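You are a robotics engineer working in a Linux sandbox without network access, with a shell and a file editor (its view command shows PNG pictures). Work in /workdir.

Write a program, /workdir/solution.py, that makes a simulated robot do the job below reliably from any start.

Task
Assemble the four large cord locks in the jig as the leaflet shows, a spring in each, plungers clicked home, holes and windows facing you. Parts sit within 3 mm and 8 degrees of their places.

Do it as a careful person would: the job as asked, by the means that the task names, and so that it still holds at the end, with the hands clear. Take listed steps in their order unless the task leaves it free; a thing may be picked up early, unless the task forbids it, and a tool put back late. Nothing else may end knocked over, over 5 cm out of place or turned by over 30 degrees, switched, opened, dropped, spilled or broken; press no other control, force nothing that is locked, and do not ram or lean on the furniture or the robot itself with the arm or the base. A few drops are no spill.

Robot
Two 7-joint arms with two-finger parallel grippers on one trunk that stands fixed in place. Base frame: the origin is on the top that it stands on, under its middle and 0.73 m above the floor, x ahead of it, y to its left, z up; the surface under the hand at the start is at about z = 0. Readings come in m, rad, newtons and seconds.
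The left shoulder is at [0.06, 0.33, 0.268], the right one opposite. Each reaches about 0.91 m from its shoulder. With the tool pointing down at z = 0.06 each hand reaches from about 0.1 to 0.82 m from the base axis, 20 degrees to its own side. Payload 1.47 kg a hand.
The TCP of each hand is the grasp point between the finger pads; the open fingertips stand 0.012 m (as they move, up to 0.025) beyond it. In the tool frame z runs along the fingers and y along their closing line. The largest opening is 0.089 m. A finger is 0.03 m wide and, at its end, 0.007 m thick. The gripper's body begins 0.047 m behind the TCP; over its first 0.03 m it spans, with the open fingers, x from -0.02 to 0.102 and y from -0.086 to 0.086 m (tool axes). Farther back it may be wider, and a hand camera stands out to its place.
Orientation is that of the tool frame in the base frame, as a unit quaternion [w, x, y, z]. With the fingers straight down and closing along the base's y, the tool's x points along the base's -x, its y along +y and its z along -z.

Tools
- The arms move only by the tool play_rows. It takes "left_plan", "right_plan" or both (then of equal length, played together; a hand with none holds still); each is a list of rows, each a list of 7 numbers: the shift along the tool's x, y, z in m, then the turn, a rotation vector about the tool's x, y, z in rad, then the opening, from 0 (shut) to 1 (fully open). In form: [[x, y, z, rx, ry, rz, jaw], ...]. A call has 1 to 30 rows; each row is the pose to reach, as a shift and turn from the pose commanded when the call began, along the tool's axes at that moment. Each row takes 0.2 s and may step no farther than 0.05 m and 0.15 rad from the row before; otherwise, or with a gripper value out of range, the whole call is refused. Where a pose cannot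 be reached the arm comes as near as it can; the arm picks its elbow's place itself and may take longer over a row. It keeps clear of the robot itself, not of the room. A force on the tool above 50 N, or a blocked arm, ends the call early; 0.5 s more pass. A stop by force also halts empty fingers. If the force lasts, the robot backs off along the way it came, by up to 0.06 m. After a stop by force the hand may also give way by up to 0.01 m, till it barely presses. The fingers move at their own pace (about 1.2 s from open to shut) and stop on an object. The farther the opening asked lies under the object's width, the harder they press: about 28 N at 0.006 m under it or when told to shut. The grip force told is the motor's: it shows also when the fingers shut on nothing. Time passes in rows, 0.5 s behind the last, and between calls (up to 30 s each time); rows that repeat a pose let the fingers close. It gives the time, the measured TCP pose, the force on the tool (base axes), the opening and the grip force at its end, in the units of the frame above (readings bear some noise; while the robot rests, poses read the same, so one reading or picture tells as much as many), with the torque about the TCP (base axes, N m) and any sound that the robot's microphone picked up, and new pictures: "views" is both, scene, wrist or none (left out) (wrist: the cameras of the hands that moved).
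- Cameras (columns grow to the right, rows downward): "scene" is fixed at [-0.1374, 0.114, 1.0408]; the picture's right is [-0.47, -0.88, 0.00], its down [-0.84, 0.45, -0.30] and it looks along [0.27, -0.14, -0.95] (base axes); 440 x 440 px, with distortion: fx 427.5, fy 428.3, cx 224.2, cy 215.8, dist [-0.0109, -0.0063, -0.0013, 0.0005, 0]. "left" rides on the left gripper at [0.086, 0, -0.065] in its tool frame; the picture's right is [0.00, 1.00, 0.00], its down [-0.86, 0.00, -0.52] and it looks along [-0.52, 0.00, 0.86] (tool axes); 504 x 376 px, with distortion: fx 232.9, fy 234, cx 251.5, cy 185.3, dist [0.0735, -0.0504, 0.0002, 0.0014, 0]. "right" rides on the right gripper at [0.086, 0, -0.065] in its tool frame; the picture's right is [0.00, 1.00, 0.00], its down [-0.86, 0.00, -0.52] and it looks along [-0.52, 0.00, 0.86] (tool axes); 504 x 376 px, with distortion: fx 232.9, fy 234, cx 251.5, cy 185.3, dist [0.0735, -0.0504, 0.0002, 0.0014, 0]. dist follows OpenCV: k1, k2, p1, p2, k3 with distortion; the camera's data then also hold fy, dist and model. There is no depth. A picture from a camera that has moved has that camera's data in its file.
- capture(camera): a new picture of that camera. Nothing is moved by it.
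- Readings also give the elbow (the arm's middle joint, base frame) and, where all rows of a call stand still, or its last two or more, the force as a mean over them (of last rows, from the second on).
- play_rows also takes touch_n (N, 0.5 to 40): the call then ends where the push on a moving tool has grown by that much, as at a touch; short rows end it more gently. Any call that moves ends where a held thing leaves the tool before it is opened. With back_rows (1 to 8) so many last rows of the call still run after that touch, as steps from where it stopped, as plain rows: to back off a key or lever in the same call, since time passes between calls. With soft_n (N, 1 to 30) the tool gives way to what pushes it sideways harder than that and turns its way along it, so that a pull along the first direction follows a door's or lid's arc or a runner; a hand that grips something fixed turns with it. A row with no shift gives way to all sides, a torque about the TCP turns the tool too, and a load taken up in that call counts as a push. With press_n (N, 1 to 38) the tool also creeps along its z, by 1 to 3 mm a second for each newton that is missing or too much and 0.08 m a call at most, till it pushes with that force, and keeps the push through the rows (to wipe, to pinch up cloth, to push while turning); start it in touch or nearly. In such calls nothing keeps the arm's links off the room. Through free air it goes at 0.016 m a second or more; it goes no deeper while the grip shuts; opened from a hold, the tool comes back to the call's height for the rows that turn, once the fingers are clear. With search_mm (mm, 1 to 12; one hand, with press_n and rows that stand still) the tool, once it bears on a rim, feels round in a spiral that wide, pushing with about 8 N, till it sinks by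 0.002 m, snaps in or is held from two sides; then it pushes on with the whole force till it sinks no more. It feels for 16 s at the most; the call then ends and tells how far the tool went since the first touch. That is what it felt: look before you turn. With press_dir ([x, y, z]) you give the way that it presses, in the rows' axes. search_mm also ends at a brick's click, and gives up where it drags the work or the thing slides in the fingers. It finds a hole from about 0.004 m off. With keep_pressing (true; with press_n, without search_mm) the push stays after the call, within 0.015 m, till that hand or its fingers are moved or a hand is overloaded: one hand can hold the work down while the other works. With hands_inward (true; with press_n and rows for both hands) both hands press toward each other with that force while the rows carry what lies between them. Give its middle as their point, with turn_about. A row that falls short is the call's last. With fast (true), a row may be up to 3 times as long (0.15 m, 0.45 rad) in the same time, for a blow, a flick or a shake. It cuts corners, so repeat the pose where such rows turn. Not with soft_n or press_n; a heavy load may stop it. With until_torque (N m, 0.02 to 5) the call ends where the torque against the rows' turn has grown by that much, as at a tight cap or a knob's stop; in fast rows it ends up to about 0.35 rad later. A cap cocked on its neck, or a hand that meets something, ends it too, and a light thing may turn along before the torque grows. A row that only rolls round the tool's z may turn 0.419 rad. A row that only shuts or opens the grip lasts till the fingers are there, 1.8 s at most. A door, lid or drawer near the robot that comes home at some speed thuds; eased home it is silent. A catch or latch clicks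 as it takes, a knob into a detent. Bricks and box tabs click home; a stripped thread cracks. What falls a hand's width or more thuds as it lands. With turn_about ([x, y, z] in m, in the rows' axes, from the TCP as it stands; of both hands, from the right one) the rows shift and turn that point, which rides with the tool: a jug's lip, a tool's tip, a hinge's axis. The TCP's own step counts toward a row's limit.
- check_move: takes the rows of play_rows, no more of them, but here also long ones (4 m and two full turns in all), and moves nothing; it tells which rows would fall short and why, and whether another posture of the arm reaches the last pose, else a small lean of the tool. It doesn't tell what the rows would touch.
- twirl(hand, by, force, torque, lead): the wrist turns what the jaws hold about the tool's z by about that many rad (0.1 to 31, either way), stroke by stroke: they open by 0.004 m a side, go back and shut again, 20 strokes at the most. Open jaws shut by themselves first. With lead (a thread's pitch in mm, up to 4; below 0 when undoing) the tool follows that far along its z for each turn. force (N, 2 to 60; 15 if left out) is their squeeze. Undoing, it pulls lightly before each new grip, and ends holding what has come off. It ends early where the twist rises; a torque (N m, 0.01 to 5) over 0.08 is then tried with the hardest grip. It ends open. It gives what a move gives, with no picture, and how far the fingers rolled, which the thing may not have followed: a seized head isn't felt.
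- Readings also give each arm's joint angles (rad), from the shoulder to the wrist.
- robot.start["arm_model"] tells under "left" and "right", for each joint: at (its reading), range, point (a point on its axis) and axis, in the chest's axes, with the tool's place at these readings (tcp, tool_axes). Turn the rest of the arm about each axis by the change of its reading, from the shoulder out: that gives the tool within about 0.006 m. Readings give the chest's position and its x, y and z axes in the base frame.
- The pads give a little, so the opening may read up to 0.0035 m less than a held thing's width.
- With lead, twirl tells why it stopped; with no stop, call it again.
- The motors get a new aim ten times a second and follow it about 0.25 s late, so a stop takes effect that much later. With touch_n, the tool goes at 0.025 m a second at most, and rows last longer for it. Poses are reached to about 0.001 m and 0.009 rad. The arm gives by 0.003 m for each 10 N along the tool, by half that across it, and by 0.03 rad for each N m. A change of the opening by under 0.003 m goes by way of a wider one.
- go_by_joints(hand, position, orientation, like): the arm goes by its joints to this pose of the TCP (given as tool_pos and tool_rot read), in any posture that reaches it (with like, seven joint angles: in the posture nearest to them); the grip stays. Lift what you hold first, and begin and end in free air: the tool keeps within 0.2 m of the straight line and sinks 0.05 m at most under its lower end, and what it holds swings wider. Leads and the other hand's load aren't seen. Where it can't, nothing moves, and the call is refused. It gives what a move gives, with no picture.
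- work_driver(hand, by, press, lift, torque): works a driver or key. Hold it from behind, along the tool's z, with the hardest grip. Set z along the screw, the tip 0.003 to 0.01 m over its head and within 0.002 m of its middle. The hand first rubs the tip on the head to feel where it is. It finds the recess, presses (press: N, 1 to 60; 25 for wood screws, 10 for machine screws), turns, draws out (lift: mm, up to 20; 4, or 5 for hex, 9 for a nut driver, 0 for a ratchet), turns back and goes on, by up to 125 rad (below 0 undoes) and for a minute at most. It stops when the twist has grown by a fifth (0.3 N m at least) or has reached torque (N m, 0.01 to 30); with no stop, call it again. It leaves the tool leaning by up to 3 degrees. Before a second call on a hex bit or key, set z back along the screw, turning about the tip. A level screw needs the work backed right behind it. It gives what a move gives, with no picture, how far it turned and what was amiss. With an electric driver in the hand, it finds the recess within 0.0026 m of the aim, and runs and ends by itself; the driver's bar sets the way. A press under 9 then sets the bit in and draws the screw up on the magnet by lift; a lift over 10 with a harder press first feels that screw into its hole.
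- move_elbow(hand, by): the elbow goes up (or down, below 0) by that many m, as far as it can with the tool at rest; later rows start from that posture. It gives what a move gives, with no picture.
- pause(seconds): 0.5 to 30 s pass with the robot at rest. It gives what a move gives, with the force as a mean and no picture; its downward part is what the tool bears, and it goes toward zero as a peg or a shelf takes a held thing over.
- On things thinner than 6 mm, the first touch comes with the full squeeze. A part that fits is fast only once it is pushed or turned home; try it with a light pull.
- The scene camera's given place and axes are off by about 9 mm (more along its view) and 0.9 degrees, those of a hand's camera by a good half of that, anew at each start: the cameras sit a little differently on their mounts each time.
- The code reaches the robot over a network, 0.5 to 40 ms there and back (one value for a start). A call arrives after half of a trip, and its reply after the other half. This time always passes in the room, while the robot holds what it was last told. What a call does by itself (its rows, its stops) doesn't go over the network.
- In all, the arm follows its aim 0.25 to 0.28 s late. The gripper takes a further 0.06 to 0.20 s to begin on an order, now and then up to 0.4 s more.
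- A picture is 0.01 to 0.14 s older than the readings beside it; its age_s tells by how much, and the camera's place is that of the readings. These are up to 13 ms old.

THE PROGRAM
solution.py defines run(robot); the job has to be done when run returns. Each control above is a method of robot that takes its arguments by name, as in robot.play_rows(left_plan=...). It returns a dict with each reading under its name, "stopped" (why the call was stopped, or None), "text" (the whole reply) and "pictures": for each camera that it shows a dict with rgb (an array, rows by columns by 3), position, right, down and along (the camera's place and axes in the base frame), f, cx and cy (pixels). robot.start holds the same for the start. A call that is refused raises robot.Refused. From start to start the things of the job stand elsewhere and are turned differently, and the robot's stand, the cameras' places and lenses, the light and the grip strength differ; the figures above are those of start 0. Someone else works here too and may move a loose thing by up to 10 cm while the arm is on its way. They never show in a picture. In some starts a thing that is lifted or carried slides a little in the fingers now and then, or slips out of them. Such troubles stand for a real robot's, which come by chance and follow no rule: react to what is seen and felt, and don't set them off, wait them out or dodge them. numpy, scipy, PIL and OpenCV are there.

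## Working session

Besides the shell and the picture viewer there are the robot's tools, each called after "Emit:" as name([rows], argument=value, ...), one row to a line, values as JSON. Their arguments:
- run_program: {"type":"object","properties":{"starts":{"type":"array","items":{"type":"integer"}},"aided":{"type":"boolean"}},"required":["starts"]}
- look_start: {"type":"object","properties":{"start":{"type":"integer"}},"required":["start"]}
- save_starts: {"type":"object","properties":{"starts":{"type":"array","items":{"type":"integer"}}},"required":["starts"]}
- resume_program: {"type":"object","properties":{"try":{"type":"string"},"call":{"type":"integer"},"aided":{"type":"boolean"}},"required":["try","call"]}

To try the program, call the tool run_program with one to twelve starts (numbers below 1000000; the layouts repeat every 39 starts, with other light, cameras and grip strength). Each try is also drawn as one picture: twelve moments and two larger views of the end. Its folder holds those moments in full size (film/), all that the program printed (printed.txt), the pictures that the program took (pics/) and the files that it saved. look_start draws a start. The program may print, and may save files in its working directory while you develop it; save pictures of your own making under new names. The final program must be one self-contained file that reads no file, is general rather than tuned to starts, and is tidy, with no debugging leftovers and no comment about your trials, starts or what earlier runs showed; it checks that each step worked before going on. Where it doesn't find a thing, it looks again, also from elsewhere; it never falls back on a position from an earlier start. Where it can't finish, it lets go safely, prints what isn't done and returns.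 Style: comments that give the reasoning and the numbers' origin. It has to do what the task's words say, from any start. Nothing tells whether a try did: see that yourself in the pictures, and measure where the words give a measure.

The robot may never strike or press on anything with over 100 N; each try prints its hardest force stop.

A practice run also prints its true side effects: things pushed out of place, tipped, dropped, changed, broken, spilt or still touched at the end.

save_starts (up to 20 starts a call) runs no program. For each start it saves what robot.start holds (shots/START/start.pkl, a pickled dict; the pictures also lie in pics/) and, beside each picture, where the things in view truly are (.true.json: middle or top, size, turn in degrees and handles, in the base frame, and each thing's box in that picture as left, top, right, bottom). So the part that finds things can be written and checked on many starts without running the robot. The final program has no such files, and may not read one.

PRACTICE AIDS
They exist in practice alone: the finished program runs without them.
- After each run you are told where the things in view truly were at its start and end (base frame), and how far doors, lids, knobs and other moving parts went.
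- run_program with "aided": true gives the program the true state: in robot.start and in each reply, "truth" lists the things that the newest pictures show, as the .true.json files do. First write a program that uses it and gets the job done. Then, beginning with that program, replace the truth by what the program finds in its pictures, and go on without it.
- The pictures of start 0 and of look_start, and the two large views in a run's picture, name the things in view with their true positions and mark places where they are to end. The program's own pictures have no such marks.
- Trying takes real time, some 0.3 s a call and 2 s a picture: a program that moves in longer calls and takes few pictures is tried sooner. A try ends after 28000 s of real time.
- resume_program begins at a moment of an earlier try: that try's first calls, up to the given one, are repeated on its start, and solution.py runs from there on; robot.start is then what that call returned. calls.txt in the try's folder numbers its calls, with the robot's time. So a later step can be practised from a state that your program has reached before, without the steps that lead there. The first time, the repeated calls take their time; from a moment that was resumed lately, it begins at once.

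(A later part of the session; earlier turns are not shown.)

```bash
cd /workdir && cat src/e_see.py src/e_study.py
```

```text
# ---------------------------------------------------------------- seeing parts

def neighbours(image, scale, step):
    """The image as it is one `step` (m, to the right and down) away; `scale` gives the pixels to a metre."""
    rows, columns = np.indices(scale.shape, np.float32)
    return cv2.remap(image, columns + float(step[0]) * scale, rows + float(step[1]) * scale, cv2.INTER_NEAREST,
                     borderMode=cv2.BORDER_REPLICATE)


def oddness(view, scale):
    """How much each pixel differs from those 3 to 9 mm away, in the direction where it differs least.

    Plain ground, soft shadows and straight edges all go on unchanged in some direction; small things do not.
    """
    sharp, soft = (cv2.GaussianBlur(view.logs, (0, 0), blur) for blur in (0.6, 0.9))
    leeway = cv2.morphologyEx(soft, cv2.MORPH_GRADIENT, np.ones((3, 3))) / 4  # for pixels right on an edge
    ground, thirds = np.dstack([soft, leeway.mean(-1)]), np.full(3, 1 / 3, np.float32)
    least = np.inf
    for way in heading(np.arange(16) * np.pi / 8):
        others = [neighbours(ground, scale, far * way) for far in (3 * MM, 6 * MM, 9 * MM)]
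        differences = (np.abs(sharp - other[..., :3]) @ thirds - other[..., 3] for other in others)
        least = np.minimum(least, sum(np.maximum(difference, 0) for difference in differences) / 3)
    return np.sqrt(cv2.GaussianBlur(least, (0, 0), 0.8))


class Scene:
    """A hand camera's view of the bench, prepared for finding the loose parts in it."""

    RANGE = 0.3  # farther off, a spring is under 6 pixels wide

    def __init__(self, view, bench):
        self.view, self.bench = view, bench
        drop = -view.rays(np.dstack(np.indices((view.height, view.width))[::-1]))[..., 2]
        self.scale = (view.focal[0] * np.maximum(drop, 0.05) / (view.place[2] - 7 * MM)).astype(np.float32)
        self.odd = oddness(view, self.scale)
        sharp, soft = (cv2.GaussianBlur(view.logs.mean(-1), (0, 0), blur) for blur in (0.5, 1.5))
        self.grain = cv2.GaussianBlur(np.abs(sharp - soft), (0, 0), 0.8) + 0.002
        corners = np.maximum(cv2.cornerMinEigenVal(sharp, 3), 0) ** 0.25
        self.busy = corners / (cv2.dilate(cv2.GaussianBlur(corners, (0, 0), 1.5), np.ones((21, 21))) + 0.05)
        # `clear` is 0 where the fingers or the top of the jig would hide a loose part.
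        clear, slices = np.ones_like(self.odd), np.linspace(-0.5, 0.5, 9)  # slices, as the lens bends long edges
        solids = [view.from_tool(grid(*box.T)) for box in hand_boxes(view.opening)[:FINGER_BOXES]]
        solids += [bench.from_jig(grid([-0.5, 0.5], pair, [1]) * JIG_SIZE) for pair in zip(slices, slices[1:])]
        for corners in solids:
            if ((corners - view.place) @ view.axes[:, 2] > 0.01).all():
                cv2.fillConvexPoly(clear, cv2.convexHull(view.project(corners).round().astype(np.int32)), 0)
        self.clear = cv2.erode(clear, np.ones((3, 3)), borderValue=0)

    def pixel_size(self, point):
        return np.linalg.norm(point - self.view.place, axis=-1).mean() / self.view.focal[0]

    def ring(self, part, grown):
        return self.view.project(part.silhouette(self.view.place, grown).mean(-2))

    def mean(self, values, pixels, least=1e-3):
        """The mean over the pixels that are not hidden, of which there should be the share `least`."""
        shown = self.view.read(pixels, self.clear)
        return (values * shown).mean(-1) / np.maximum(shown.mean(-1), least)

    def support(self, outline):
        pixels, normals = self.view.trace(outline)
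        return self.mean(self.view.support(pixels, normals, 1.4), pixels, 0.7)

    def mouth_fit(self, part):
        """How much better than by chance the picture draws a shell's mouth; 0 if that is turned away."""
        facing = part.kind is SHELL and part.axis @ unit(self.view.place - part.centre) > 0.2
        return self.support(part.mouth()) - 0.25 if facing else 0.0

    def fit(self, part):
        """How well the part explains the picture, at each of its centres: 0 is not at all, 1 is very well."""
        edges = self.support(part.silhouette(self.view.place))
        if part.kind is not SPRING:
            return edges

        def level(grown, least):
            pixels = self.ring(part, grown)
            return self.mean(self.view.read(pixels, self.busy), pixels, least)

        # A spring has no clean edge: it is mainly a busy patch on plain ground.
        inside = 0.7 * level(-0.7 * MM, 0.7) + 0.3 * level(-2.3 * MM, 0.7)
        return edges + 2 * (inside - level(0.7 * MM + 2 * self.pixel_size(part.centre), 1e-3))

    def sweep(self, part, through, reach, step):
        """Where, near the line of sight through a point, the part fits best at its own height: (fit, part)."""
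        camera = self.view.place
        sight = unit(through - camera)
        side, span = unit(np.cross(sight, UP) + 1e-9), np.arange(-reach, reach + step / 2, step)
        rays = through - camera + grid(span, span) @ [side, np.cross(sight, side)]
        centres = camera + rays * (part.centre[2] - camera[2]) / np.minimum(rays[:, 2:], -1e-6)
        scores = self.fit(replace(part, centre=centres))
        return scores.max(), replace(part, centre=centres[np.argmax(scores)])

    def slide(self, options, through, reach):
        """The best of these parts by a coarse sweep, then a fine one: (fit, part)."""
        coarse = max(2 * self.pixel_size(through), reach / 6)
        _, part = max((self.sweep(option, through, reach, coarse) for option in options), key=lambda found: found[0])
        return self.sweep(part, part.centre, 0.7 * coarse, 0.23 * coarse)

    def rate(self, part, fit):
        """Give the part its colour and its belief. The weights are logistic fits to labelled pictures."""
        view = self.view
        inner = np.concatenate([self.ring(part, -share * part.kind.radius) for share in (0.2, 0.4, 0.6)])
        outer = self.ring(part, 5 * MM)
        inner, outer = (pixels[view.read(pixels, self.clear) > 0.5] for pixels in (inner, outer))
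        if min(len(inner) / 3, len(outer)) < 10 or not self.bench.is_open_bench(part.centre, part.kind.radius - 3 * MM):
            return replace(part, belief=-np.inf)
        (red, green, blue), ground = np.median(view.read(inner, view.logs), axis=0), view.read(outer, view.logs)
        odd = np.percentile(view.read(inner, self.odd), 25)
        off_hue = abs(red - green - 0.55 * (green - blue))  # grey, beige and wood all lie on this line
        lighter = green - np.median(ground[:, 1])
        if part.kind is not SPRING:
            bore = 8 * max(self.mouth_fit(part), 0)
            colour = "beige" if red - blue + 0.2 * lighter > 0.05 else "black"
            return replace(part, colour=colour, belief=28 * fit + 55 * odd - 22 * off_hue + bore - 22)
        # Steel wire is finely striped, a little bluer than any ground, and makes it about 30 % darker.
        stripes = np.log(np.percentile(view.read(inner, self.grain), 30) / np.percentile(view.read(outer, self.grain), 70))
        redder = np.clip(red - green - np.percentile(ground[:, 0] - ground[:, 1], 20), -0.08, 0.08)
        return replace(part, belief=2.5 * stripes - 45 * redder - 15 * abs(lighter + 0.3) - 13 * off_hue + 23 * odd - 4.5)

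    def best(self, kind, point, reach):
        """The likeliest part of this kind near `point`, standing or lying."""
        fit, part = self.slide([Part.resting(kind)], point, reach)
        if kind is not SHELL:
            lying = [Part.resting(kind, axis) for axis in heading(np.arange(0, 180, 22.5) * DEG)]
            other_fit, other = self.slide(lying, point, min(reach, 7 * MM))
            if other_fit > fit + 0.1:  # one that lies along the line of sight looks much like one that stands
                fit, part = other_fit, other
        return self.rate(part, fit)

    def identify(self, point):
        """The likeliest part of any kind at `point`. The larger goes first, since bits of it look like the smaller."""
        tried = []
        for kind in (SHELL, PLUNGER, SPRING):
            tried.append(self.best(kind, point, 0.8 * kind.radius + 4 * MM))
            if tried[-1].belief > 4 and self.covers(tried[-1], point, 0):
                break
        return max(tried, key=lambda part: part.belief - 6 * (not self.covers(part, point, 0)) - 2 * (part.kind is SPRING))

    def refined(self, part):
        """The part with its outline fitted to a fraction of a pixel."""
        if part.kind is SPRING:
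            return part
        with_bore = self.mouth_fit(part) > 0.1

        def moved(x):
            return replace(part, centre=part.centre + [*x[:2], 0], axis=turn(x[2] * UP) @ part.axis)

        def outline(x):
            return np.concatenate([moved(x).silhouette(self.view.place)] + ([moved(x).mouth()] if with_bore else []))

        shown = self.view.read(self.view.trace(outline(np.zeros(3)))[0], self.clear) > 0.5
        return moved(fit_outlines(lambda x: [(self.view, *self.view.trace(outline(x)[shown]))],
                                  np.zeros(3), [2 * MM, 2 * MM, 15 * DEG], (2, 1.5, 1.5)))

    def hole_fits(self, part, holes):
        """How well the picture draws the hole or window at the near end of each of these directions."""
        holes = holes * np.sign(holes @ (self.view.place - part.centre) + 1e-9)[:, None]
        edges, outward = part.hole_edges(holes)
        facing = np.clip(outward @ unit(self.view.place - part.centre) / 0.3, 0, 1)
        pixels, normals = self.view.trace(edges)
        return self.mean(facing * sum(self.view.support(pixels, normals, blur) for blur in (0.7, 1.4)) / 2, pixels, 0.7)

    def end_evidence(self, plunger):
        """Above 0 if the plunger is the way round that it is said to be, as the end in sight tells.

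        The cap is smooth, the foot has a socket. The limits lie between the shading's slopes (a mm)
        that pictures of either end show; a black cap that faces up mirrors the lamps.
        """
        sight = unit(self.view.place - plunger.centre)
        facing = plunger.axis @ sight
        if abs(facing) < 0.4:
            return 0.0
        side = unit(np.cross(plunger.axis, sight) + 1e-9)
        disc = grid(*[np.arange(-5, 5.1, 0.5) * MM] * 2)
        disc = disc[np.linalg.norm(disc, axis=1) < 5.3 * MM] @ [side, np.cross(plunger.axis, side)]
        disc += plunger.centre + 9 * MM * np.sign(facing) * plunger.axis
        one, other = (self.view.read(self.view.project(disc + way * side), self.view.logs).mean(-1) for way in (-MM / 4, MM / 4))
        limit = 0.13 if plunger.colour == "black" and not plunger.lying else 0.065
        return facing * np.log(limit / (2 * np.median(np.abs(one - other)) + 1e-3))

    def within_range(self, points):
        sight = points - self.view.place
        return ((np.linalg.norm(sight, axis=-1) < self.RANGE) & (unit(sight)[..., 2] < -0.3)
                & ~self.bench.hides(self.view.place, points))

    def shows(self, part):
        """Would the whole of this part be in sight?"""
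        return self.within_range(part.centre) and self.view.read(self.ring(part, 0), self.clear).mean() > 0.85

    def covers(self, part, point, margin=4 * MM):
        """Does this point fall on the part in the picture?"""
        sight = unit(point - self.view.place)
        return (np.linalg.norm(np.cross(part.balls()[:, :3] - point, sight), axis=1) < part.kind.radius + margin).any()

    def candidates(self):
        """Points of the open bench, at a part's height, where something stands out; the plainest first."""
        view, near = self.view, np.clip(np.log2(self.scale / 900) / 1.5, 0, 1)
        odd = sum(share * cv2.GaussianBlur(self.odd * self.clear, (0, 0), blur) for share, blur in ((1 - near, 2), (near, 6)))
        ridge = np.max([neighbours(odd, self.scale, 12 * MM * way) + neighbours(odd, self.scale, -12 * MM * way)
                        for way in heading(np.arange(12) * np.pi / 12)], axis=0) / 2
        rays = view.rays(peaks((odd - ridge) * self.clear, 11, 0.05)[:, ::-1])
        points = view.place + rays * (7 * MM - view.place[2]) / np.minimum(rays[:, 2:], -1e-6)
        return points[self.within_range(points) & self.bench.is_open_bench(points)]

    def parts(self):
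        """All that may be a part."""
        found = []
        for point in self.candidates()[:30]:
            if not any(part.belief > 0 and self.covers(part, point) for part in found):
                found.append(self.identify(point))
        found.sort(key=lambda part: -part.kind.radius * 1e4 * (part.belief > 0.5) - part.belief)
        kept = []
        for part in found:
            if part.belief > -4 and not any(self.covers(other, part.centre) for other in kept):
                kept.append(part)
        return [part for part in kept if self.shows(part)]


def resting_axes(kind):
    """The ways in which a part can come to rest, upright first. A shell can also lean on its rim or lie on a hole."""
    if kind is not SHELL:
        return [UP, *heading(np.arange(18) * 10 * DEG)]
    return [UP, -UP] + [np.sin(tilt * DEG) * way + np.cos(tilt * DEG) * UP
                        for tilt in (35, 100) for way in heading(np.arange(12) * 30 * DEG)]


class Look:
    """One picture of a part, with the part's best place in it for each way that it might rest."""

    def __init__(self, scene, seen, weight):
        self.scene, self.seen = scene, seen
        self.weight = weight / (1 + np.exp(-seen.belief))
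        self.direction = bearing(seen.centre - scene.view.place)
        fits, self.options = zip(*(scene.slide([replace(Part.resting(seen.kind, axis), colour=seen.colour)], seen.centre, 4 * MM)
                                   for axis in resting_axes(seen.kind)))
        self.fits = np.array(fits) + [scene.mouth_fit(option) for option in self.options]
        self.fits[0] += 0.05  # parts are set out upright


class Study:
    """Close looks at one part from several sides, and what they say together."""

    OBLIQUE = 40 * DEG  # seen from this far aside, a plunger's window moves most as it turns

    def __init__(self, part):
        self.part, self.looks = part, []
        self.hole_score = self.end_score = 0.0

    @property
    def directions(self):
        return np.array([look.direction for look in self.looks])

    def add(self, scene, weight=1.0):
        """Take in another picture. False if it does not show the part about where it should be."""
        seen = scene.identify(self.part.centre)
        if self.looks and seen.kind is not self.part.kind:
            same = scene.best(self.part.kind, self.part.centre, 8 * MM)
            if seen.belief > max(same.belief + sum(look.seen.belief for look in self.looks), 3):
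                self.looks = []  # it had been taken for the wrong kind
            else:
                seen = same
        if seen.belief < -3:
            return False
        self.looks.append(Look(scene, seen, weight))
        way = np.argmax(sum(min(look.weight, 1) * look.fits for look in self.looks))
        sightings = [(look.scene, look.scene.refined(look.options[way])) for look in self.looks]
        # Across the line of sight a picture is about three times as exact as along it.
        weights = [look.weight * (np.eye(3) - 0.9 * np.outer(sight, sight)) for look, sight in zip(self.looks, heading(self.directions))]
        centre = np.linalg.solve(sum(weights), sum(w @ part.centre for w, (_, part) in zip(weights, sightings)))
        clearest = max(self.looks, key=lambda look: look.seen.belief)
        self.part = replace(clearest.options[way], centre=centre, belief=CERTAIN)
        if seen.kind is not SPRING and self.part.upright:
            self.part.hole, self.hole_score = self.find_hole(sightings)
        if seen.kind is PLUNGER:
            self.tell_ends(sightings)
        return True

    @staticmethod
    def find_hole(sightings):
        yaws = np.arange(180) * DEG
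        scores = np.array([scene.hole_fits(part, heading(yaws)) for scene, part in sightings])
        total = scores.sum(0)
        best = np.argmax(total)
        offsets = wrap(yaws - yaws[best], np.pi)
        crest = np.maximum(total - 0.8 * total[best], 1e-9) * (np.abs(offsets) < 12 * DEG)
        return heading(yaws[best] + crest @ offsets / crest.sum()), scores[:, best].max()

    def tell_ends(self, sightings):
        """Turn the plunger end for end if its ends say so. On one that stands, the window's height has a say too."""
        self.end_score = sum(scene.end_evidence(part) for scene, part in sightings)
        if self.part.upright:
            _, inverted = self.find_hole([(scene, replace(part, axis=-UP)) for scene, part in sightings])
            self.end_score += 3 * (self.hole_score - inverted) + 0.3
        if self.end_score < 0:
            self.part = replace(self.part, axis=-self.part.axis, hole=None)

    def wanted(self):
        """The directions, modulo 180 degrees, from which another look is needed."""
        part, taken = self.part, self.directions
        if not self.looks:
            return np.arange(12) * 15 * DEG if part.hole is None else bearing(part.hole)[None] + self.OBLIQUE * (part.kind is PLUNGER)
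        if part.kind is SHELL and part.upright and self.hole_score > 0.5:
            return np.zeros(0)
        if part.kind is PLUNGER and part.lying and abs(self.end_score) < 0.5:
            return bearing(part.axis)[None]
        if part.kind is PLUNGER and part.upright:
            wanted, leeway = bearing(part.hole) + np.array([self.OBLIQUE, -self.OBLIQUE]), 20 * DEG
        else:
            wanted, leeway = taken[:1] + np.pi / 2, 45 * DEG
        return wanted[(np.abs(wrap(wanted[:, None] - taken, np.pi)) > leeway).all(1)]
```

```bash
cd /workdir && cat src/f_arm.py src/g_move.py
```

```text
# ---------------------------------------------------------------- moving an arm

class Setback(Exception):
    """A step did not work out; it may be tried again."""


CLEAR_HEIGHT = 0.056  # 10 mm above a finished lock, the tallest thing in the work area
LOOK_HEIGHT = 0.031   # the fingertips pass over the jig and over any loose part
HANG = 0.012          # no part stands out farther from the fingers
ROW_SHIFT, ROW_TURN = 0.045, 0.14  # just under the limits for one row
CARRY_SHIFT = 0.025                # slower with a part, so that one that slips out does not roll far
GENTLE_TOUCH = 3.5                 # N; the force reading's noise is about 0.7 N


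class Arm:
    """One arm. Rows are relative to the pose last commanded, so that pose is kept here."""

    def __init__(self, robot, side):
        self.robot, self.side, self.base = robot, side, ARM_BASES[side]
        model = robot.start["arm_model"][side]
        self.roll_sense = -np.sign(np.dot(model["axis"][6], model["tool_axes"][2]))
        self.mount = None          # the camera's mounting error, once it has been measured
        self.bias = np.zeros(3)    # from the told TCP to the one that the camera's place implies
        self.held = None           # the part in the fingers, in the tool frame
        self.grip_pitch = 0.0      # the hand's pitch when it took that part
        self.note(robot.start)
        self.jaw = min(self.opening, MAX_OPENING)
        self.take_measured_pose()

    def note(self, reply):
        self.reply = reply
        told = np.array(reply[f"{self.side}_tool_pos"])
        if self.side in reply["pictures"]:
            self.bias = View(reply["pictures"][self.side]).tool_place - told
        self.place = told + self.bias
        self.axes = Rotation.from_quat(np.roll(reply[f"{self.side}_tool_rot"], -1)).as_matrix()
        self.opening = reply[f"{self.side}_opening"]

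    def take_measured_pose(self):
        """After a stop the robot commands the pose that it has come to."""
        self.pose = pose_of(self.place, self.axes)
        middle = bearing(self.place - self.base) + np.pi + self.roll_sense * self.reply[f"{self.side}_joint angles"][6]
        self.pose[3] = middle + wrap(self.pose[3] - middle)
        self.aim_axes, self.trim = self.axes, np.zeros(3)

    @property
    def grips(self):
        """Do the fingers press on something? They are never told to shut on each other."""
        return self.reply[f"{self.side}_grip_force"] > 1.5

    @property
    def clear_height(self):
        return CLEAR_HEIGHT + (HANG if self.held else 0)

    def unwrapped(self, poses):
        """The wrist cannot turn the camera past the side of the arm's own base: count yaw from there."""
        azimuth = bearing(poses[..., :3] - self.base)
        poses = poses.copy()
        poses[..., 3] = azimuth + (poses[..., 3] - azimuth) % (2 * np.pi)
        return poses

    def posture(self, poses):
        """For the arm with its elbow straight up: the elbow, the wrist, and whether it is at ease there.

        The lengths are those of robot.start["arm_model"]. Close to a joint's limit, or with the wrist
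        straight, the robot would swing its elbow far out and down; check_move has the last word on reach.
        """
        upper_arm, forearm, axes = 0.2977, 0.3512, tool_axes(poses)
        along, shoulder = axes[..., 2], self.base + 0.268 * UP
        offset = heading(bearing(poses[:, :3] - self.base))
        for _ in range(6):  # the tool's axis passes 76 mm beside the wrist, on the side to which the forearm points
            wrist = poses[:, :3] - 0.247 * along - 0.076 * unit(offset)
            span, out = np.linalg.norm(wrist - shoulder, axis=1), heading(bearing(wrist - shoulder))
            slope = (np.arcsin((wrist - shoulder)[:, 2] / span)
                     - np.arccos(np.clip((span ** 2 + forearm ** 2 - upper_arm ** 2) / (2 * span * forearm), -1, 1)))
            to_wrist, roll_axis = (np.cos(s)[:, None] * out + np.sin(s)[:, None] * UP for s in (slope, slope - 12.8 * DEG))
            offset = roll_axis - dot(roll_axis, along)[:, None] * along
        at_ease = ((span > 0.145) & (span < 0.635) & (wrist[:, 2] > 0.08) & (out[:, 0] > -0.9)
                   & (angle_between(np.cross(UP, out), np.cross(roll_axis, along)) < 100 * DEG)  # joint 5
                   & (np.abs(angle_between(roll_axis, along) - 95 * DEG) < 75 * DEG)             # joint 6
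                   & (angle_between(offset, axes[..., 0]) < 165 * DEG))                          # joint 7
        return wrist - forearm * to_wrist, wrist, at_ease

    def raise_elbow(self):
        """The elbow sinks sideways from move to move, unless it is put back now and then."""
        elbow, _, at_ease = self.posture(self.pose[None])
        if at_ease[0] and level_distance(elbow[0], self.reply[f"{self.side}_elbow"]) > 0.05:
            self.note(self.robot.move_elbow(hand=self.side, by=0.3))

    def effort(self, poses):
        """Roughly the number of rows that it takes to get to these poses."""
        change = self.unwrapped(poses) - self.pose
        return np.maximum(np.linalg.norm(change[:, :3], axis=1) / ROW_SHIFT,
                          np.linalg.norm(change[:, 3:], axis=1) / ROW_TURN)

    # Paths are arrays of poses, one to a row.

    def leg(self, start, end, swing=False):
        """A straight leg, or one that swings round the base. It ends gently: a hard stop overshoots by 3 mm."""
        ends = np.array([start, end])
        length = np.linalg.norm(end[:3] - start[:3])
        if swing:
            radius, azimuth = level_distance(ends, self.base), bearing(ends[:, :3] - self.base)
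            ends[:, 0], ends[:, 1] = radius, azimuth
            length = np.linalg.norm((ends[1, :3] - ends[0, :3]) * [1, radius.max(), 1])
        rows = max(length / (CARRY_SHIFT if self.held else ROW_SHIFT), np.linalg.norm(end[3:] - start[3:]) / ROW_TURN)
        if rows < 1e-4:
            return np.zeros((0, 5))
        steps = np.r_[0.4, np.ones(int(np.ceil(max(rows - 1.4, 0)))), 0.55, 0.28, 0.12, 0.05]
        path = ends[0] + (np.cumsum(steps) / steps.sum())[:, None] * (ends[1] - ends[0])
        if swing:
            path[:, :2] = (self.base + path[:, :1] * heading(path[:, 1]))[:, :2]
        return path

    def plan(self, path):
        shifts = (path[:, :3] - self.pose[:3]) @ self.aim_axes
        turns = turn_vector(self.aim_axes.T @ tool_axes(path))
        for i in range(1, len(turns)):  # past half a turn, keep counting the same way round
            if np.linalg.norm(turns[i] - turns[i - 1]) > np.pi:
                turns[i] -= 2 * np.pi * unit(turns[i])
        return {f"{self.side}_plan": np.c_[shifts, turns, np.full(len(path), self.jaw / MAX_OPENING)].tolist()}

    def can_follow(self, path):
        sparse = path[np.unique(np.linspace(0, len(path) - 1, 30).round().astype(int))]
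        return "every row is in reach" in self.robot.check_move(**self.plan(sparse))

    def follow(self, path, look=False, **options):
        """Play the path, with a picture at its end if asked; False if it was stopped or fell short."""
        pieces = np.array_split(path, -(-len(path) // 30))
        for piece in pieces:
            views = "wrist" if look and piece is pieces[-1] else "none"
            self.note(self.robot.play_rows(**self.plan(piece), views=views, **options))
            self.pose, self.aim_axes = piece[-1].copy(), tool_axes(piece[-1])
            astray = (np.linalg.norm(self.place - self.pose[:3]) > 8 * MM
                      or np.linalg.norm(turn_vector(self.axes.T @ self.aim_axes)) > 3 * DEG)
            if self.reply["stopped"] or astray:
                self.take_measured_pose()
            if self.held and not self.grips:
                raise Setback(f"the {self.held} slipped out of the fingers")
            if self.reply["stopped"] or astray:
                return False
        return True

    def straight(self, goal, **options):
        """A short straight move. With touch_n the robot goes slowly by itself, so it needs no easing."""
        goal = shifted(goal, self.trim)
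        goal[3] = self.pose[3] + wrap(goal[3] - self.pose[3])
        if "touch_n" in options:
            rows = max(np.linalg.norm(goal[:3] - self.pose[:3]) / 0.005, np.linalg.norm(goal[3:] - self.pose[3:]) / ROW_TURN)
            return self.follow(np.linspace(self.pose, goal, int(rows) + 2)[1:], **options)
        return self.follow(np.array([*self.leg(self.pose, goal), goal]), **options)

    def feel_for(self, goal):
        """Go down to `goal` or to a touch; tell how far above the goal that ended.

        The force reading has spikes, so an early touch counts only if it is felt twice.
        """
        for _ in range(2):
            if self.straight(goal, touch_n=GENTLE_TOUCH) or self.place[2] < goal[2] + 1.5 * MM:
                break
        return self.place[2] - goal[2]

    def learn_trim(self):
        """A move ends about 0.5 mm off at random; what goes beyond that stays, and can be aimed off."""
        error = self.pose[:3] - self.trim - self.place
        self.trim = self.trim + error * np.maximum(0.3, 1 - 0.7 * MM / (np.abs(error) + 1e-9))

    def set_jaw(self, opening, look=False):
        self.jaw = min(opening, MAX_OPENING)
        self.follow(self.pose[None], look)

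    def lift(self, look=False):
        self.straight(raised(self.pose, self.jaw, self.clear_height), look=look)

    def view(self):
        """The picture that came with the last move, or else a new one."""
        if self.side not in self.reply["pictures"]:
            self.follow(self.pose[None], look=True)
        view = View(self.reply["pictures"][self.side], self.mount, self.opening)
        if self.mount is None:
            self.mount = calibrate([view])
        return view


class Mover:
    """Gets either hand about the bench, with the other one out of its way."""

    def __init__(self, robot):
        self.robot = robot
        self.arms = [Arm(robot, side) for side in ARM_BASES]  # once the jig is found, the nearer one is first
        self.bench = None

    @property
    def main(self):
        return self.arms[0]

    def stands_well(self, arm, poses):
        """At which of these poses is the arm at ease, and its forearm clear of the stock and the wall?"""
        elbow, wrist, at_ease = arm.posture(poses)
        return at_ease & (self.bench.distance_from_back(np.linspace(elbow, wrist, 4)).min(0) > LINK_RADIUS)

    def room(self, arm, poses, opening, ignoring=None):
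        """The hand's clearance at each pose; below zero where the arm cannot stand well."""
        room, possible = np.full(len(poses), -1.0), self.stands_well(arm, poses)
        if possible.any():
            room[possible] = self.bench.clearance(poses[possible], opening, ignoring)
        return room

    def route(self, arm, goal, opening):
        """A path to `goal` that is clear of obstacles, or None: up, across (by way of a detour), down."""
        start, end = raised(np.array([arm.pose, goal]), opening, arm.clear_height)
        if arm.effort(goal[None])[0] < 1:
            start, end = arm.pose, goal
        margin = min(8 * MM, self.bench.clearance(np.array([start, end]), opening).min() - 1 * MM)

        azimuths = bearing(np.array([start, end])[:, :3] - arm.base)
        options = grid([0.25, 0.32, 0.39, 0.46], np.linspace(azimuths.min() - 0.4, azimuths.max() + 0.4, 7),
                       [max(start[2], end[2]), 0.33], np.linspace(start[3], end[3], 3), [0.0])
        vias = np.c_[(arm.base + options[:, :1] * heading(options[:, 1]))[:, :2], options[:, 2:]]
        vias = vias[np.abs(vias[:, 3] - options[:, 1] - np.pi) < np.pi - 20 * DEG]
        detour = np.linalg.norm(vias[:, :3] - start[:3], axis=1) + np.linalg.norm(vias[:, :3] - end[:3], axis=1)
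        for stops in itertools.chain([[start, end]], ([start, via, end] for via in vias[np.argsort(detour)])):
            across = np.concatenate([arm.leg(a, b, swing=True) for a, b in zip(stops, stops[1:])] + [[end]])
            between = np.concatenate([across, (across[1:] + across[:-1]) / 2])
            awkward = ~self.stands_well(arm, across)
            if awkward[np.argmin(awkward):].sum() <= 1 and self.bench.clearance(between, opening).min() >= margin:
                return np.concatenate([arm.leg(arm.pose, start), across, arm.leg(end, goal)])
        return None

    def travel(self, arm, goals, opening=None, below=None, look=True):
        """Go to the first of the goals that is in reach (with its pose `below`); tell which, or None."""
        for other in self.arms:
            if other is not arm and len(goals):
                self.park(other)
        return self.move(arm, goals, opening, below, look)

    def move(self, arm, goals, opening=None, below=None, look=False):
        opening = arm.jaw if opening is None else opening
        refused = np.zeros((0, 5))
        arm.raise_elbow()
        for i, goal in enumerate(arm.unwrapped(goals)):
            if (np.abs(refused - goal) < [0.025, 0.025, 0.025, 25 * DEG, 5 * DEG]).all(1).any():
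                continue
            path = self.route(arm, goal, max(opening, arm.opening))
            if path is not None:
                beyond = [] if below is None else [np.r_[below[i, :3], goal[3:]]]
                if arm.can_follow(np.array([*path, *beyond, goal])):
                    arm.jaw, arm.trim = opening, np.zeros(3)
                    if not arm.follow(np.array([*path, goal]), look):
                        raise Setback(f"the {arm.side} arm was stopped on its way")
                    arm.learn_trim()
                    return i
            refused = np.vstack([refused, goal])
            if len(refused) >= 10:
                break
        return None

    def park(self, arm):
        """High up and well to its own side, where it is out of the other arm's way."""
        outward = np.sign(arm.base[1])
        if outward * arm.place[1] > 0.5 and arm.place[2] > 0.24:
            return
        options = grid(outward * np.array([60, 45, 75]) * DEG, [0.32, 0.4], [0.33, 0.25], np.arange(12) * 30 * DEG)
        places = arm.base + options[:, 1:2] * heading(options[:, 0]) + options[:, 2:3] * UP
        goals = np.c_[places, options[:, 3], np.zeros(len(options))]
        goals = goals[self.room(arm, goals, arm.opening) > 15 * MM]
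        self.move(arm, goals[np.argsort(arm.effort(goals) + 50 * (0.33 - goals[:, 2]))])
```

```bash
cd /workdir && cat src/h_find.py src/i_handle.py
```

```text
# ---------------------------------------------------------------- searching the bench

class Finder(Mover):
    """Keeps the map of the bench up to date, and looks for what it lacks."""

    ROUND_HEIGHTS = (0.14, 0.11, 0.09)  # each round of searching looks from lower down, and from other places

    def __init__(self, robot):
        super().__init__(robot)
        self.cells = self.unseen = None
        self.outlooks, self.search_round, self.ruled_out = {}, 0, []

    def scene(self, arm):
        return Scene(arm.view(), self.bench)

    def locate_jig(self):
        self.bench = bench = Bench(*find_jig(View(self.robot.start["pictures"]["scene"])))
        self.arms.sort(key=lambda arm: level_distance(arm.base, bench.centre))
        arm, views = self.main, []
        for yaw, opening in ((90, MAX_OPENING), (0, 0.045), (180, 0.02), (270, MAX_OPENING)):
            yaws = bench.yaw + (yaw + np.array([0, 20, -20, 40, -40])) * DEG
            goals = poses_holding(bench.centre, np.array([0.02, 0, 0.11]), yaws, 0.0)
            if self.travel(arm, goals[self.room(arm, goals, opening) > 10 * MM], opening) is not None:
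                views.append(arm.view())
        arm.mount, centre, yaw = fit_jig(views, calibrate(views), bench.centre, bench.yaw)
        bench.place_jig(centre, yaw)
        self.lay_out_search(0)
        for view in views:
            self.update_map(Scene(view, bench))

    def lay_out_search(self, search_round):
        """Cells of bench to look at, and for each arm the poses that would show them."""
        bench, half = self.bench, JIG_SIZE[:2] / 2 + 5 * MM
        local = np.concatenate([grid(np.arange(-0.32, 0.26, 0.02), np.arange(-0.46, 0.47, 0.02), [0.005]),
                                grid([-half[0], half[0]], np.linspace(-half[1], half[1], 12), [0.005])])
        local = local[bench.is_open_bench(bench.from_jig(local))]
        self.cells, self.search_round, self.ruled_out = bench.from_jig(local), search_round, []
        # Parts lie within an arm's length of the jig; the strip beyond is for strays.
        self.unseen = np.where((np.abs(local[:, :2]) < [0.24, 0.37]).all(1), 1.0, 0.1 * search_round)
        phase = 0.37 * search_round
        for arm in self.arms:
            options = np.concatenate([grid([radius], np.arange(-2.2 + phase * 0.07 / radius, 2.2, 0.07 / radius),
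                                           (np.arange(8) + phase) * 45 * DEG)
                                      for radius in np.arange(0.17, 0.7, 0.075)])
            places = arm.base + options[:, :1] * heading(options[:, 1]) + self.ROUND_HEIGHTS[search_round] * UP
            poses = np.c_[places, options[:, 1] + options[:, 2], np.zeros(len(options))]
            poses = poses[(np.abs(bench.to_jig(places)[:, :2]) < [0.3, 0.42]).all(1)]
            poses = poses[self.room(arm, poses, MAX_OPENING) > 15 * MM]
            self.outlooks[arm] = poses, np.array([self.cells_shown(pose) for pose in poses]).reshape(-1, len(self.cells))

    def cells_shown(self, pose):
        """With the fingers down and open, the camera shows the bench well in this rectangle."""
        camera = camera_places(pose[None])[0]
        ahead, left = ((self.cells - camera) @ turn(pose[3] * UP))[:, :2].T / camera[2]
        shown = (ahead > -0.05) & (ahead < 0.75) & (np.abs(left) < 0.8)
        shown[shown] = ~self.bench.hides(camera, self.cells[shown])
        return shown

    def look_somewhere_new(self, arms):
        for arm in arms:  # the other arm is only called out for what the main one cannot show
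            poses, shown = self.outlooks[arm]
            gain = shown @ self.unseen
            order = np.argsort(-gain / (1 + arm.effort(poses) / 60))
            order = order[gain[order] > 1.9]
            chosen = self.travel(arm, poses[order], MAX_OPENING)
            if chosen is not None:
                self.unseen[shown[order[chosen]]] = 0
                self.update_map(self.scene(arm))
                return True
        return False

    def update_map(self, scene):
        """A part that is seen again gains belief; one that should be in sight and is not loses it."""
        sighted = [part for part in scene.parts() if not any(part.overlaps(other) for other in self.ruled_out)]
        for known in self.bench.parts:
            if scene.shows(known) and not any(scene.covers(known, part.centre) for part in sighted):
                known.belief = min(known.belief, 6) - 4
        self.bench.parts = [known for known in self.bench.parts if known.belief > -5]
        for part in sighted:
            same = [known for known in self.bench.parts if known.overlaps(part)]
            best = max([part, *same], key=lambda one: one.belief)
            best.belief += 1.5 * any(known.kind is part.kind for known in same)
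            self.bench.add(best)

    def lost_near(self, point):
        """The bench round this point is now the first place to look; things get moved by up to 0.1 m."""
        distance = level_distance(self.cells, point)
        self.unseen = np.maximum(self.unseen, np.where(distance < 0.13, 10.0, np.where(distance < 0.25, 1.0, 0.0)))

    def find(self, kind, colour):
        """The study of such a part: one on the map, else one that a search shows, else a doubtful one."""
        while True:
            likely = [part for part in self.bench.parts if (part.kind, part.colour) == (kind, colour) and part.belief > 0]
            doubtful = [part for part in self.bench.parts if part.belief < (CERTAIN if part.kind is kind else 3)]
            if likely:
                part = min(likely, key=lambda part: level_distance(part.centre, self.bench.centre) + (part.belief < 2))
            elif self.look_somewhere_new(self.arms):
                continue
            elif doubtful:
                part = max(doubtful, key=lambda part: part.belief + 10 * (part.kind is kind))
            elif self.search_round + 1 < len(self.ROUND_HEIGHTS):
                self.lay_out_search(self.search_round + 1)
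                continue
            else:
                raise Setback(f"no {colour or 'steel'} {kind.name} is to be seen")
            study = self.study(part, kind, colour)
            if study:
                return study

    def study(self, part, kind, colour):
        """Look at a part from as many sides as it takes. None if it is not the one asked for."""
        study = Study(part)
        while len(study.looks) < 5 and len(study.wanted()):
            arm = self.go_close(study)
            if arm is None:
                break
            scene = self.scene(arm)
            if not study.looks:
                self.update_map(scene)
            self.bench.forget(study.part)
            found = study.add(scene)
            if part.belief > 3 and not (found and study.part.overlaps(part)):
                self.lost_near(part.centre)
            if not found:
                return None if study.looks else self.ruled_out.append(part)
            self.bench.add(study.part)
            if (study.part.kind, study.part.colour) != (kind, colour):
                return None
        if not study.looks:
            self.bench.forget(part)
            return self.ruled_out.append(part)
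        return study

    # Elevation (degrees), distance (mm) and pitch (degrees) of a close look. The low ones show a
    # hole best; the others fit in tight places.
    STANCES = np.array([[30, 85, 38], [36, 115, 25], [62, 115, 0], [50, 135, 0], [32, 140, 25], [38, 175, 0]])

    def close_poses(self, part, stances, yaws):
        (elevation, distance, pitch) = (stances * [DEG, MM, DEG]).T
        cameras = part.centre + distance[:, None] * (np.sin(elevation)[:, None] * UP - np.cos(elevation)[:, None] * heading(yaws))
        return raised(poses_holding(cameras, MOUNT_PLACE, yaws, pitch), 2 * part.kind.radius + 0.03, LOOK_HEIGHT)

    def go_close(self, study):
        """Bring a camera close to the part, as nearly as can be along a wanted direction; tell whose, or None."""
        part, wanted = study.part, study.wanted()
        opening = 2 * part.kind.radius + 0.03
        options = grid(np.arange(len(self.STANCES)), wanted[0] + np.arange(36) * 10 * DEG)
        stances, yaws = self.STANCES[options[:, 0].astype(int)], options[:, 1]
        poses = self.close_poses(part, stances, yaws)
        aside = np.abs(wrap(yaws[:, None] - wanted, np.pi)).min(1)
        fresh = (np.abs(wrap(yaws[:, None] - study.directions)) > 25 * DEG).all(1)
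        cost = 0.4 * stances[:, 1] + aside / DEG + 30 * self.crowded(poses, part)
        for arm in self.arms:
            good = fresh & (self.room(arm, poses, opening) > 6 * MM) & self.in_sight(poses, opening, part)
            if self.travel(arm, poses[good][np.argsort((cost + arm.effort(poses))[good])], opening) is not None:
                return arm
            if study.looks:
                break
        return None

    def in_sight(self, poses, opening, part):
        foot = at_height(part.centre, 3 * MM)
        return would_see(poses, opening, part.centre) & ~self.bench.hides(camera_places(poses), foot)

    def crowded(self, poses, part):
        """From which of these poses would another part be in line with this one?"""
        sights, crowded = unit(part.centre - camera_places(poses)), np.zeros(len(poses), bool)
        for other in self.bench.parts:
            if other.belief > 0 and not other.overlaps(part):
                apart = np.linalg.norm(np.cross(other.centre - part.centre, sights), axis=1)
                crowded |= apart < (other.kind.height + part.kind.height) / 2 + 5 * MM
        return crowded


# ---------------------------------------------------------------- picking up and setting down

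GRASP_ROOM = 8 * MM           # opening beyond a part's width: several times the error of aim
FLATTEST_PITCH = -72 * DEG    # any flatter, and the plug on the hand would meet the bench before a held part does
PAD_OFFSETS = np.array([0, 3, -3, 6, -6, 9, -9, 11, -11, 12.5, -12.5, 13.5, -13.5]) * MM  # the pads end at 15


@dataclass
class Grasps:
    poses: np.ndarray  # the best first
    width: float       # the most that the part can measure between the fingers


class Handler(Finder):
    def grasp_options(self, part, yaws, pitches, offsets):
        """Poses for all combinations, with the gripped spot that far along the pads; and what each costs."""
        kind = part.kind
        yaw, pitch, offset = grid(yaws, np.array(pitches) * DEG, offsets).T
        spot = part.centre if kind is SHELL or part.lying else at_height(part.centre, part.centre[2] + kind.grip_height - kind.height / 2)
        local = np.c_[offset, 0 * offset, np.full(len(yaw), fingertip(2 * kind.radius) - kind.grip_depth)]
        poses = raised(poses_holding(spot, local, yaw, pitch), 2 * kind.radius, 0.3 * MM)
        return poses, np.abs(offset) / (2 * MM) + np.abs(pitch) / (8 * DEG)

    def ranked(self, arm, part, poses, cost, width, least_room):
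        room = self.room(arm, poses, width + GRASP_ROOM, part)
        cost = (cost + arm.effort(poses) / 10 + 3 * np.maximum(4 - room / MM, 0)
                + 2 * ~self.in_sight(raised(poses, width, LOOK_HEIGHT), width, part))
        return Grasps(poses[room >= least_room][np.argsort(cost[room >= least_room])], width)

    def yaws_round(self, part):
        """All round from the hole's direction, and square to the jig for parts that stand close to it."""
        first = bearing(part.axis if part.hole is None else part.hole)
        return np.r_[first + np.arange(36) * 10 * DEG, self.bench.yaw + np.arange(4) * 90 * DEG]

    def jig_grasps(self, part, nest):
        """Grasps of an upright part with which the main hand can also put it into that nest.

        The hand leans only where the part or the nest is too close to the arm's base for it to stand straight.
        """
        poses, cost = self.grasp_options(part, self.yaws_round(part), [0, 6, 11, 15], PAD_OFFSETS)
        askew = 0 * cost if part.hole is None else wrap(poses[:, 3] - bearing(part.hole), np.pi)
        local = ((part.centre - poses[:, :3])[:, None] @ tool_axes(poses))[:, 0]
        over = at_height(nest.centre, SHELL_TOP + part.kind.height / 2 - (8 * MM if part.kind is SHELL else 0))
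        fits = [self.room(self.main, poses_holding(over, local, self.bench.yaw + askew + way, poses[:, 4]), 0.036) > 2 * MM
                for way in (0, np.pi)]
        # Pads on a shell's holes, or on the flats by a plunger's windows, would twist it.
        good = np.any(fits, axis=0) & (np.abs(askew) < (61 if part.kind is SHELL else 31) * DEG)
        cost += np.abs(askew) / (10 * DEG) + poses[:, 4] / (4 * DEG)
        return self.ranked(self.main, part, poses[good], cost[good], 2 * part.kind.radius, 2.5 * MM)

    def righting_grasps(self, part):
        """Grasps with the part's top towards the camera, so that laying the hand flat stands the part up."""
        kind, yaws = part.kind, self.yaws_round(part)
        if part.tilt < 150 * DEG:
            yaws = bearing(part.axis) + np.array([np.pi, 0] if kind is SPRING else [np.pi])
        if kind is SHELL or not part.lying:
            poses, cost = self.grasp_options(part, yaws, [25, 15, 0], [0.0])
            cost = -cost
        else:  # only its top end is between the pads, at the corner that will be lowest
            poses, cost = self.grasp_options(part, yaws, [0], [-0.015 + OVERLAP[kind.name] - kind.height / 2])
        return self.ranked(self.main, part, poses, cost, 2 * kind.radius, 1.5 * MM)

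    def relay_grasps(self, arm, part):
        """Any grasp that will do for moving the part into the open as it is."""
        lying = part.lying and part.kind is not SHELL
        poses, cost = self.grasp_options(part, self.yaws_round(part), [0, 15, 25, 33, -20, -35], PAD_OFFSETS)
        along = part.axis if lying else part.hole
        askew = 0 * cost if along is None else np.abs(wrap(poses[:, 3] - bearing(along), np.pi))
        # Where leaning has lifted the pads off the part, the grasp is no good.
        good = fingertip(0.02) - dot(part.centre - poses[:, :3], tool_axes(poses)[..., 2]) > (2 * MM if lying or part.kind is SHELL else -1)
        width = np.hypot(2 * part.kind.radius, lying * part.kind.height)
        return self.ranked(arm, part, poses[good], (cost + askew / (10 * DEG))[good], width, 0.7 * MM)

    def pick(self, arm, study, grasps):
        """Look once more from just above, then grip the part. False if none of the grasps is in reach."""
        part, opening = study.part, grasps.width + GRASP_ROOM
        if not len(grasps.poses):
            return False
        hovers = raised(grasps.poses, opening, LOOK_HEIGHT)
        tight = self.bench.clearance(hovers, opening) < 5 * MM
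        hovers[tight] = raised(grasps.poses[tight], opening, CLEAR_HEIGHT)
        chosen = self.travel(arm, hovers, opening, below=grasps.poses)
        if chosen is None:
            return False
        scene = self.scene(arm)
        # This look counts most, since the arm's errors are the same here as at the grip.
        if scene.shows(part) and not (study.add(scene, 4.0) and study.part.agrees_with(part)):
            self.bench.forget(part)
            self.lost_near(part.centre)
            raise Setback(f"the {part} is not where it was")
        self.close_on(arm, study.part, shifted(grasps.poses[chosen], study.part.centre - part.centre), grasps.width)
        self.bench.forget(part)
        return True

    def close_on(self, arm, part, grasp, width):
        if arm.feel_for(grasp) > 2.5 * MM:
            raise Setback(f"the fingers met something beside the {part}")
        arm.set_jaw(part.kind.squeeze_to)
        if not arm.grips or not 2 * part.kind.radius - 3.5 * MM < arm.opening < width + 1.5 * MM:
            arm.set_jaw(width + GRASP_ROOM)
            raise Setback(f"the fingers did not get a proper hold of the {part}")
        arm.held, arm.grip_pitch = part.moved(-arm.place @ arm.axes, arm.axes.T), grasp[4]
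        arm.held.centre[1] = 0  # the fingers centre it between them

    def let_go(self, arm):
        """Open a little; the part is then where the hand had it."""
        part, arm.held = arm.held.moved(arm.place, arm.axes), None
        arm.set_jaw(arm.opening + GRASP_ROOM)
        return part

    def free_spots(self):
        """Places on the bench where the main hand can take a part from any side."""
        bench = self.bench
        spots = bench.from_jig(grid(np.arange(-0.18, 0.11, 0.02), np.arange(-0.32, 0.33, 0.02), [0.0]))
        reach = level_distance(spots, self.main.base)
        free = bench.is_open_bench(spots, 0.04) & (reach > 0.25) & (reach < 0.58) & (level_distance(spots, np.zeros(3)) > 0.18)
        free &= level_distance(spots, self.arms[1].base) > 0.26
        for place in [part.centre for part in bench.parts] + list(self.cells[self.unseen >= 1]):
            free &= level_distance(spots, place) > 0.045
        return spots[free]

    def set_down(self, arm, pitch):
        """Put the held part on a free spot, with the hand at this pitch."""
        held, spots = arm.held, self.free_spots()
        height = Part.resting(held.kind, tool_axes(np.r_[0, 0, 0, 0, pitch]) @ held.axis).centre
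        spot, yaw = grid(np.arange(len(spots)), arm.pose[3] + np.arange(24) * 15 * DEG).T
        poses = raised(poses_holding(spots[spot.astype(int)] + height, held.centre, yaw, pitch), arm.opening, 0.5 * MM)
        plugs = self.bench.to_jig(poses[:, :3] - 0.13 * tool_axes(poses)[..., 2])  # keep it off the buckles beside the work area
        poses = poses[self.stands_well(arm, poses) & (np.abs(plugs[:, 1]) < 0.33)]
        poses = poses[np.argsort(arm.effort(poses) + level_distance(poses, arm.place) / 0.02)][:600]
        poses = poses[self.room(arm, poses, arm.opening + GRASP_ROOM) > 10 * MM]
        chosen = self.travel(arm, raised(poses, arm.opening, arm.clear_height), below=poses, look=False)
        if chosen is None:
            raise Setback("there is no free spot in reach")
        arm.feel_for(poses[chosen])
        self.bench.add(self.let_go(arm))
        arm.lift()

    def fetch(self, kind, nest):
        """End with such a part upright in the main hand. An awkward one is first stood up, or moved into the open."""
        for _ in range(6):
            study = self.find(kind, None if kind is SPRING else nest.colour)
            part = study.part
            if part.upright and not len(study.wanted()) and self.pick(self.main, study, self.jig_grasps(part, nest)):
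                return
            while self.look_somewhere_new([self.main]):  # a spot is free only if it has been seen to be
                pass
            if not part.upright and self.pick(self.main, study, self.righting_grasps(part)):
                self.set_down(self.main, max(self.main.grip_pitch - part.tilt, FLATTEST_PITCH))
                continue
            arm = next((arm for arm in self.arms if self.pick(arm, study, self.relay_grasps(arm, part))), None)
            if arm is None:
                break
            self.set_down(arm, arm.grip_pitch)
        raise Setback(f"the {part} cannot be gripped where it is")


OVERLAP = dict(spring=0.006, plunger=0.007)
```

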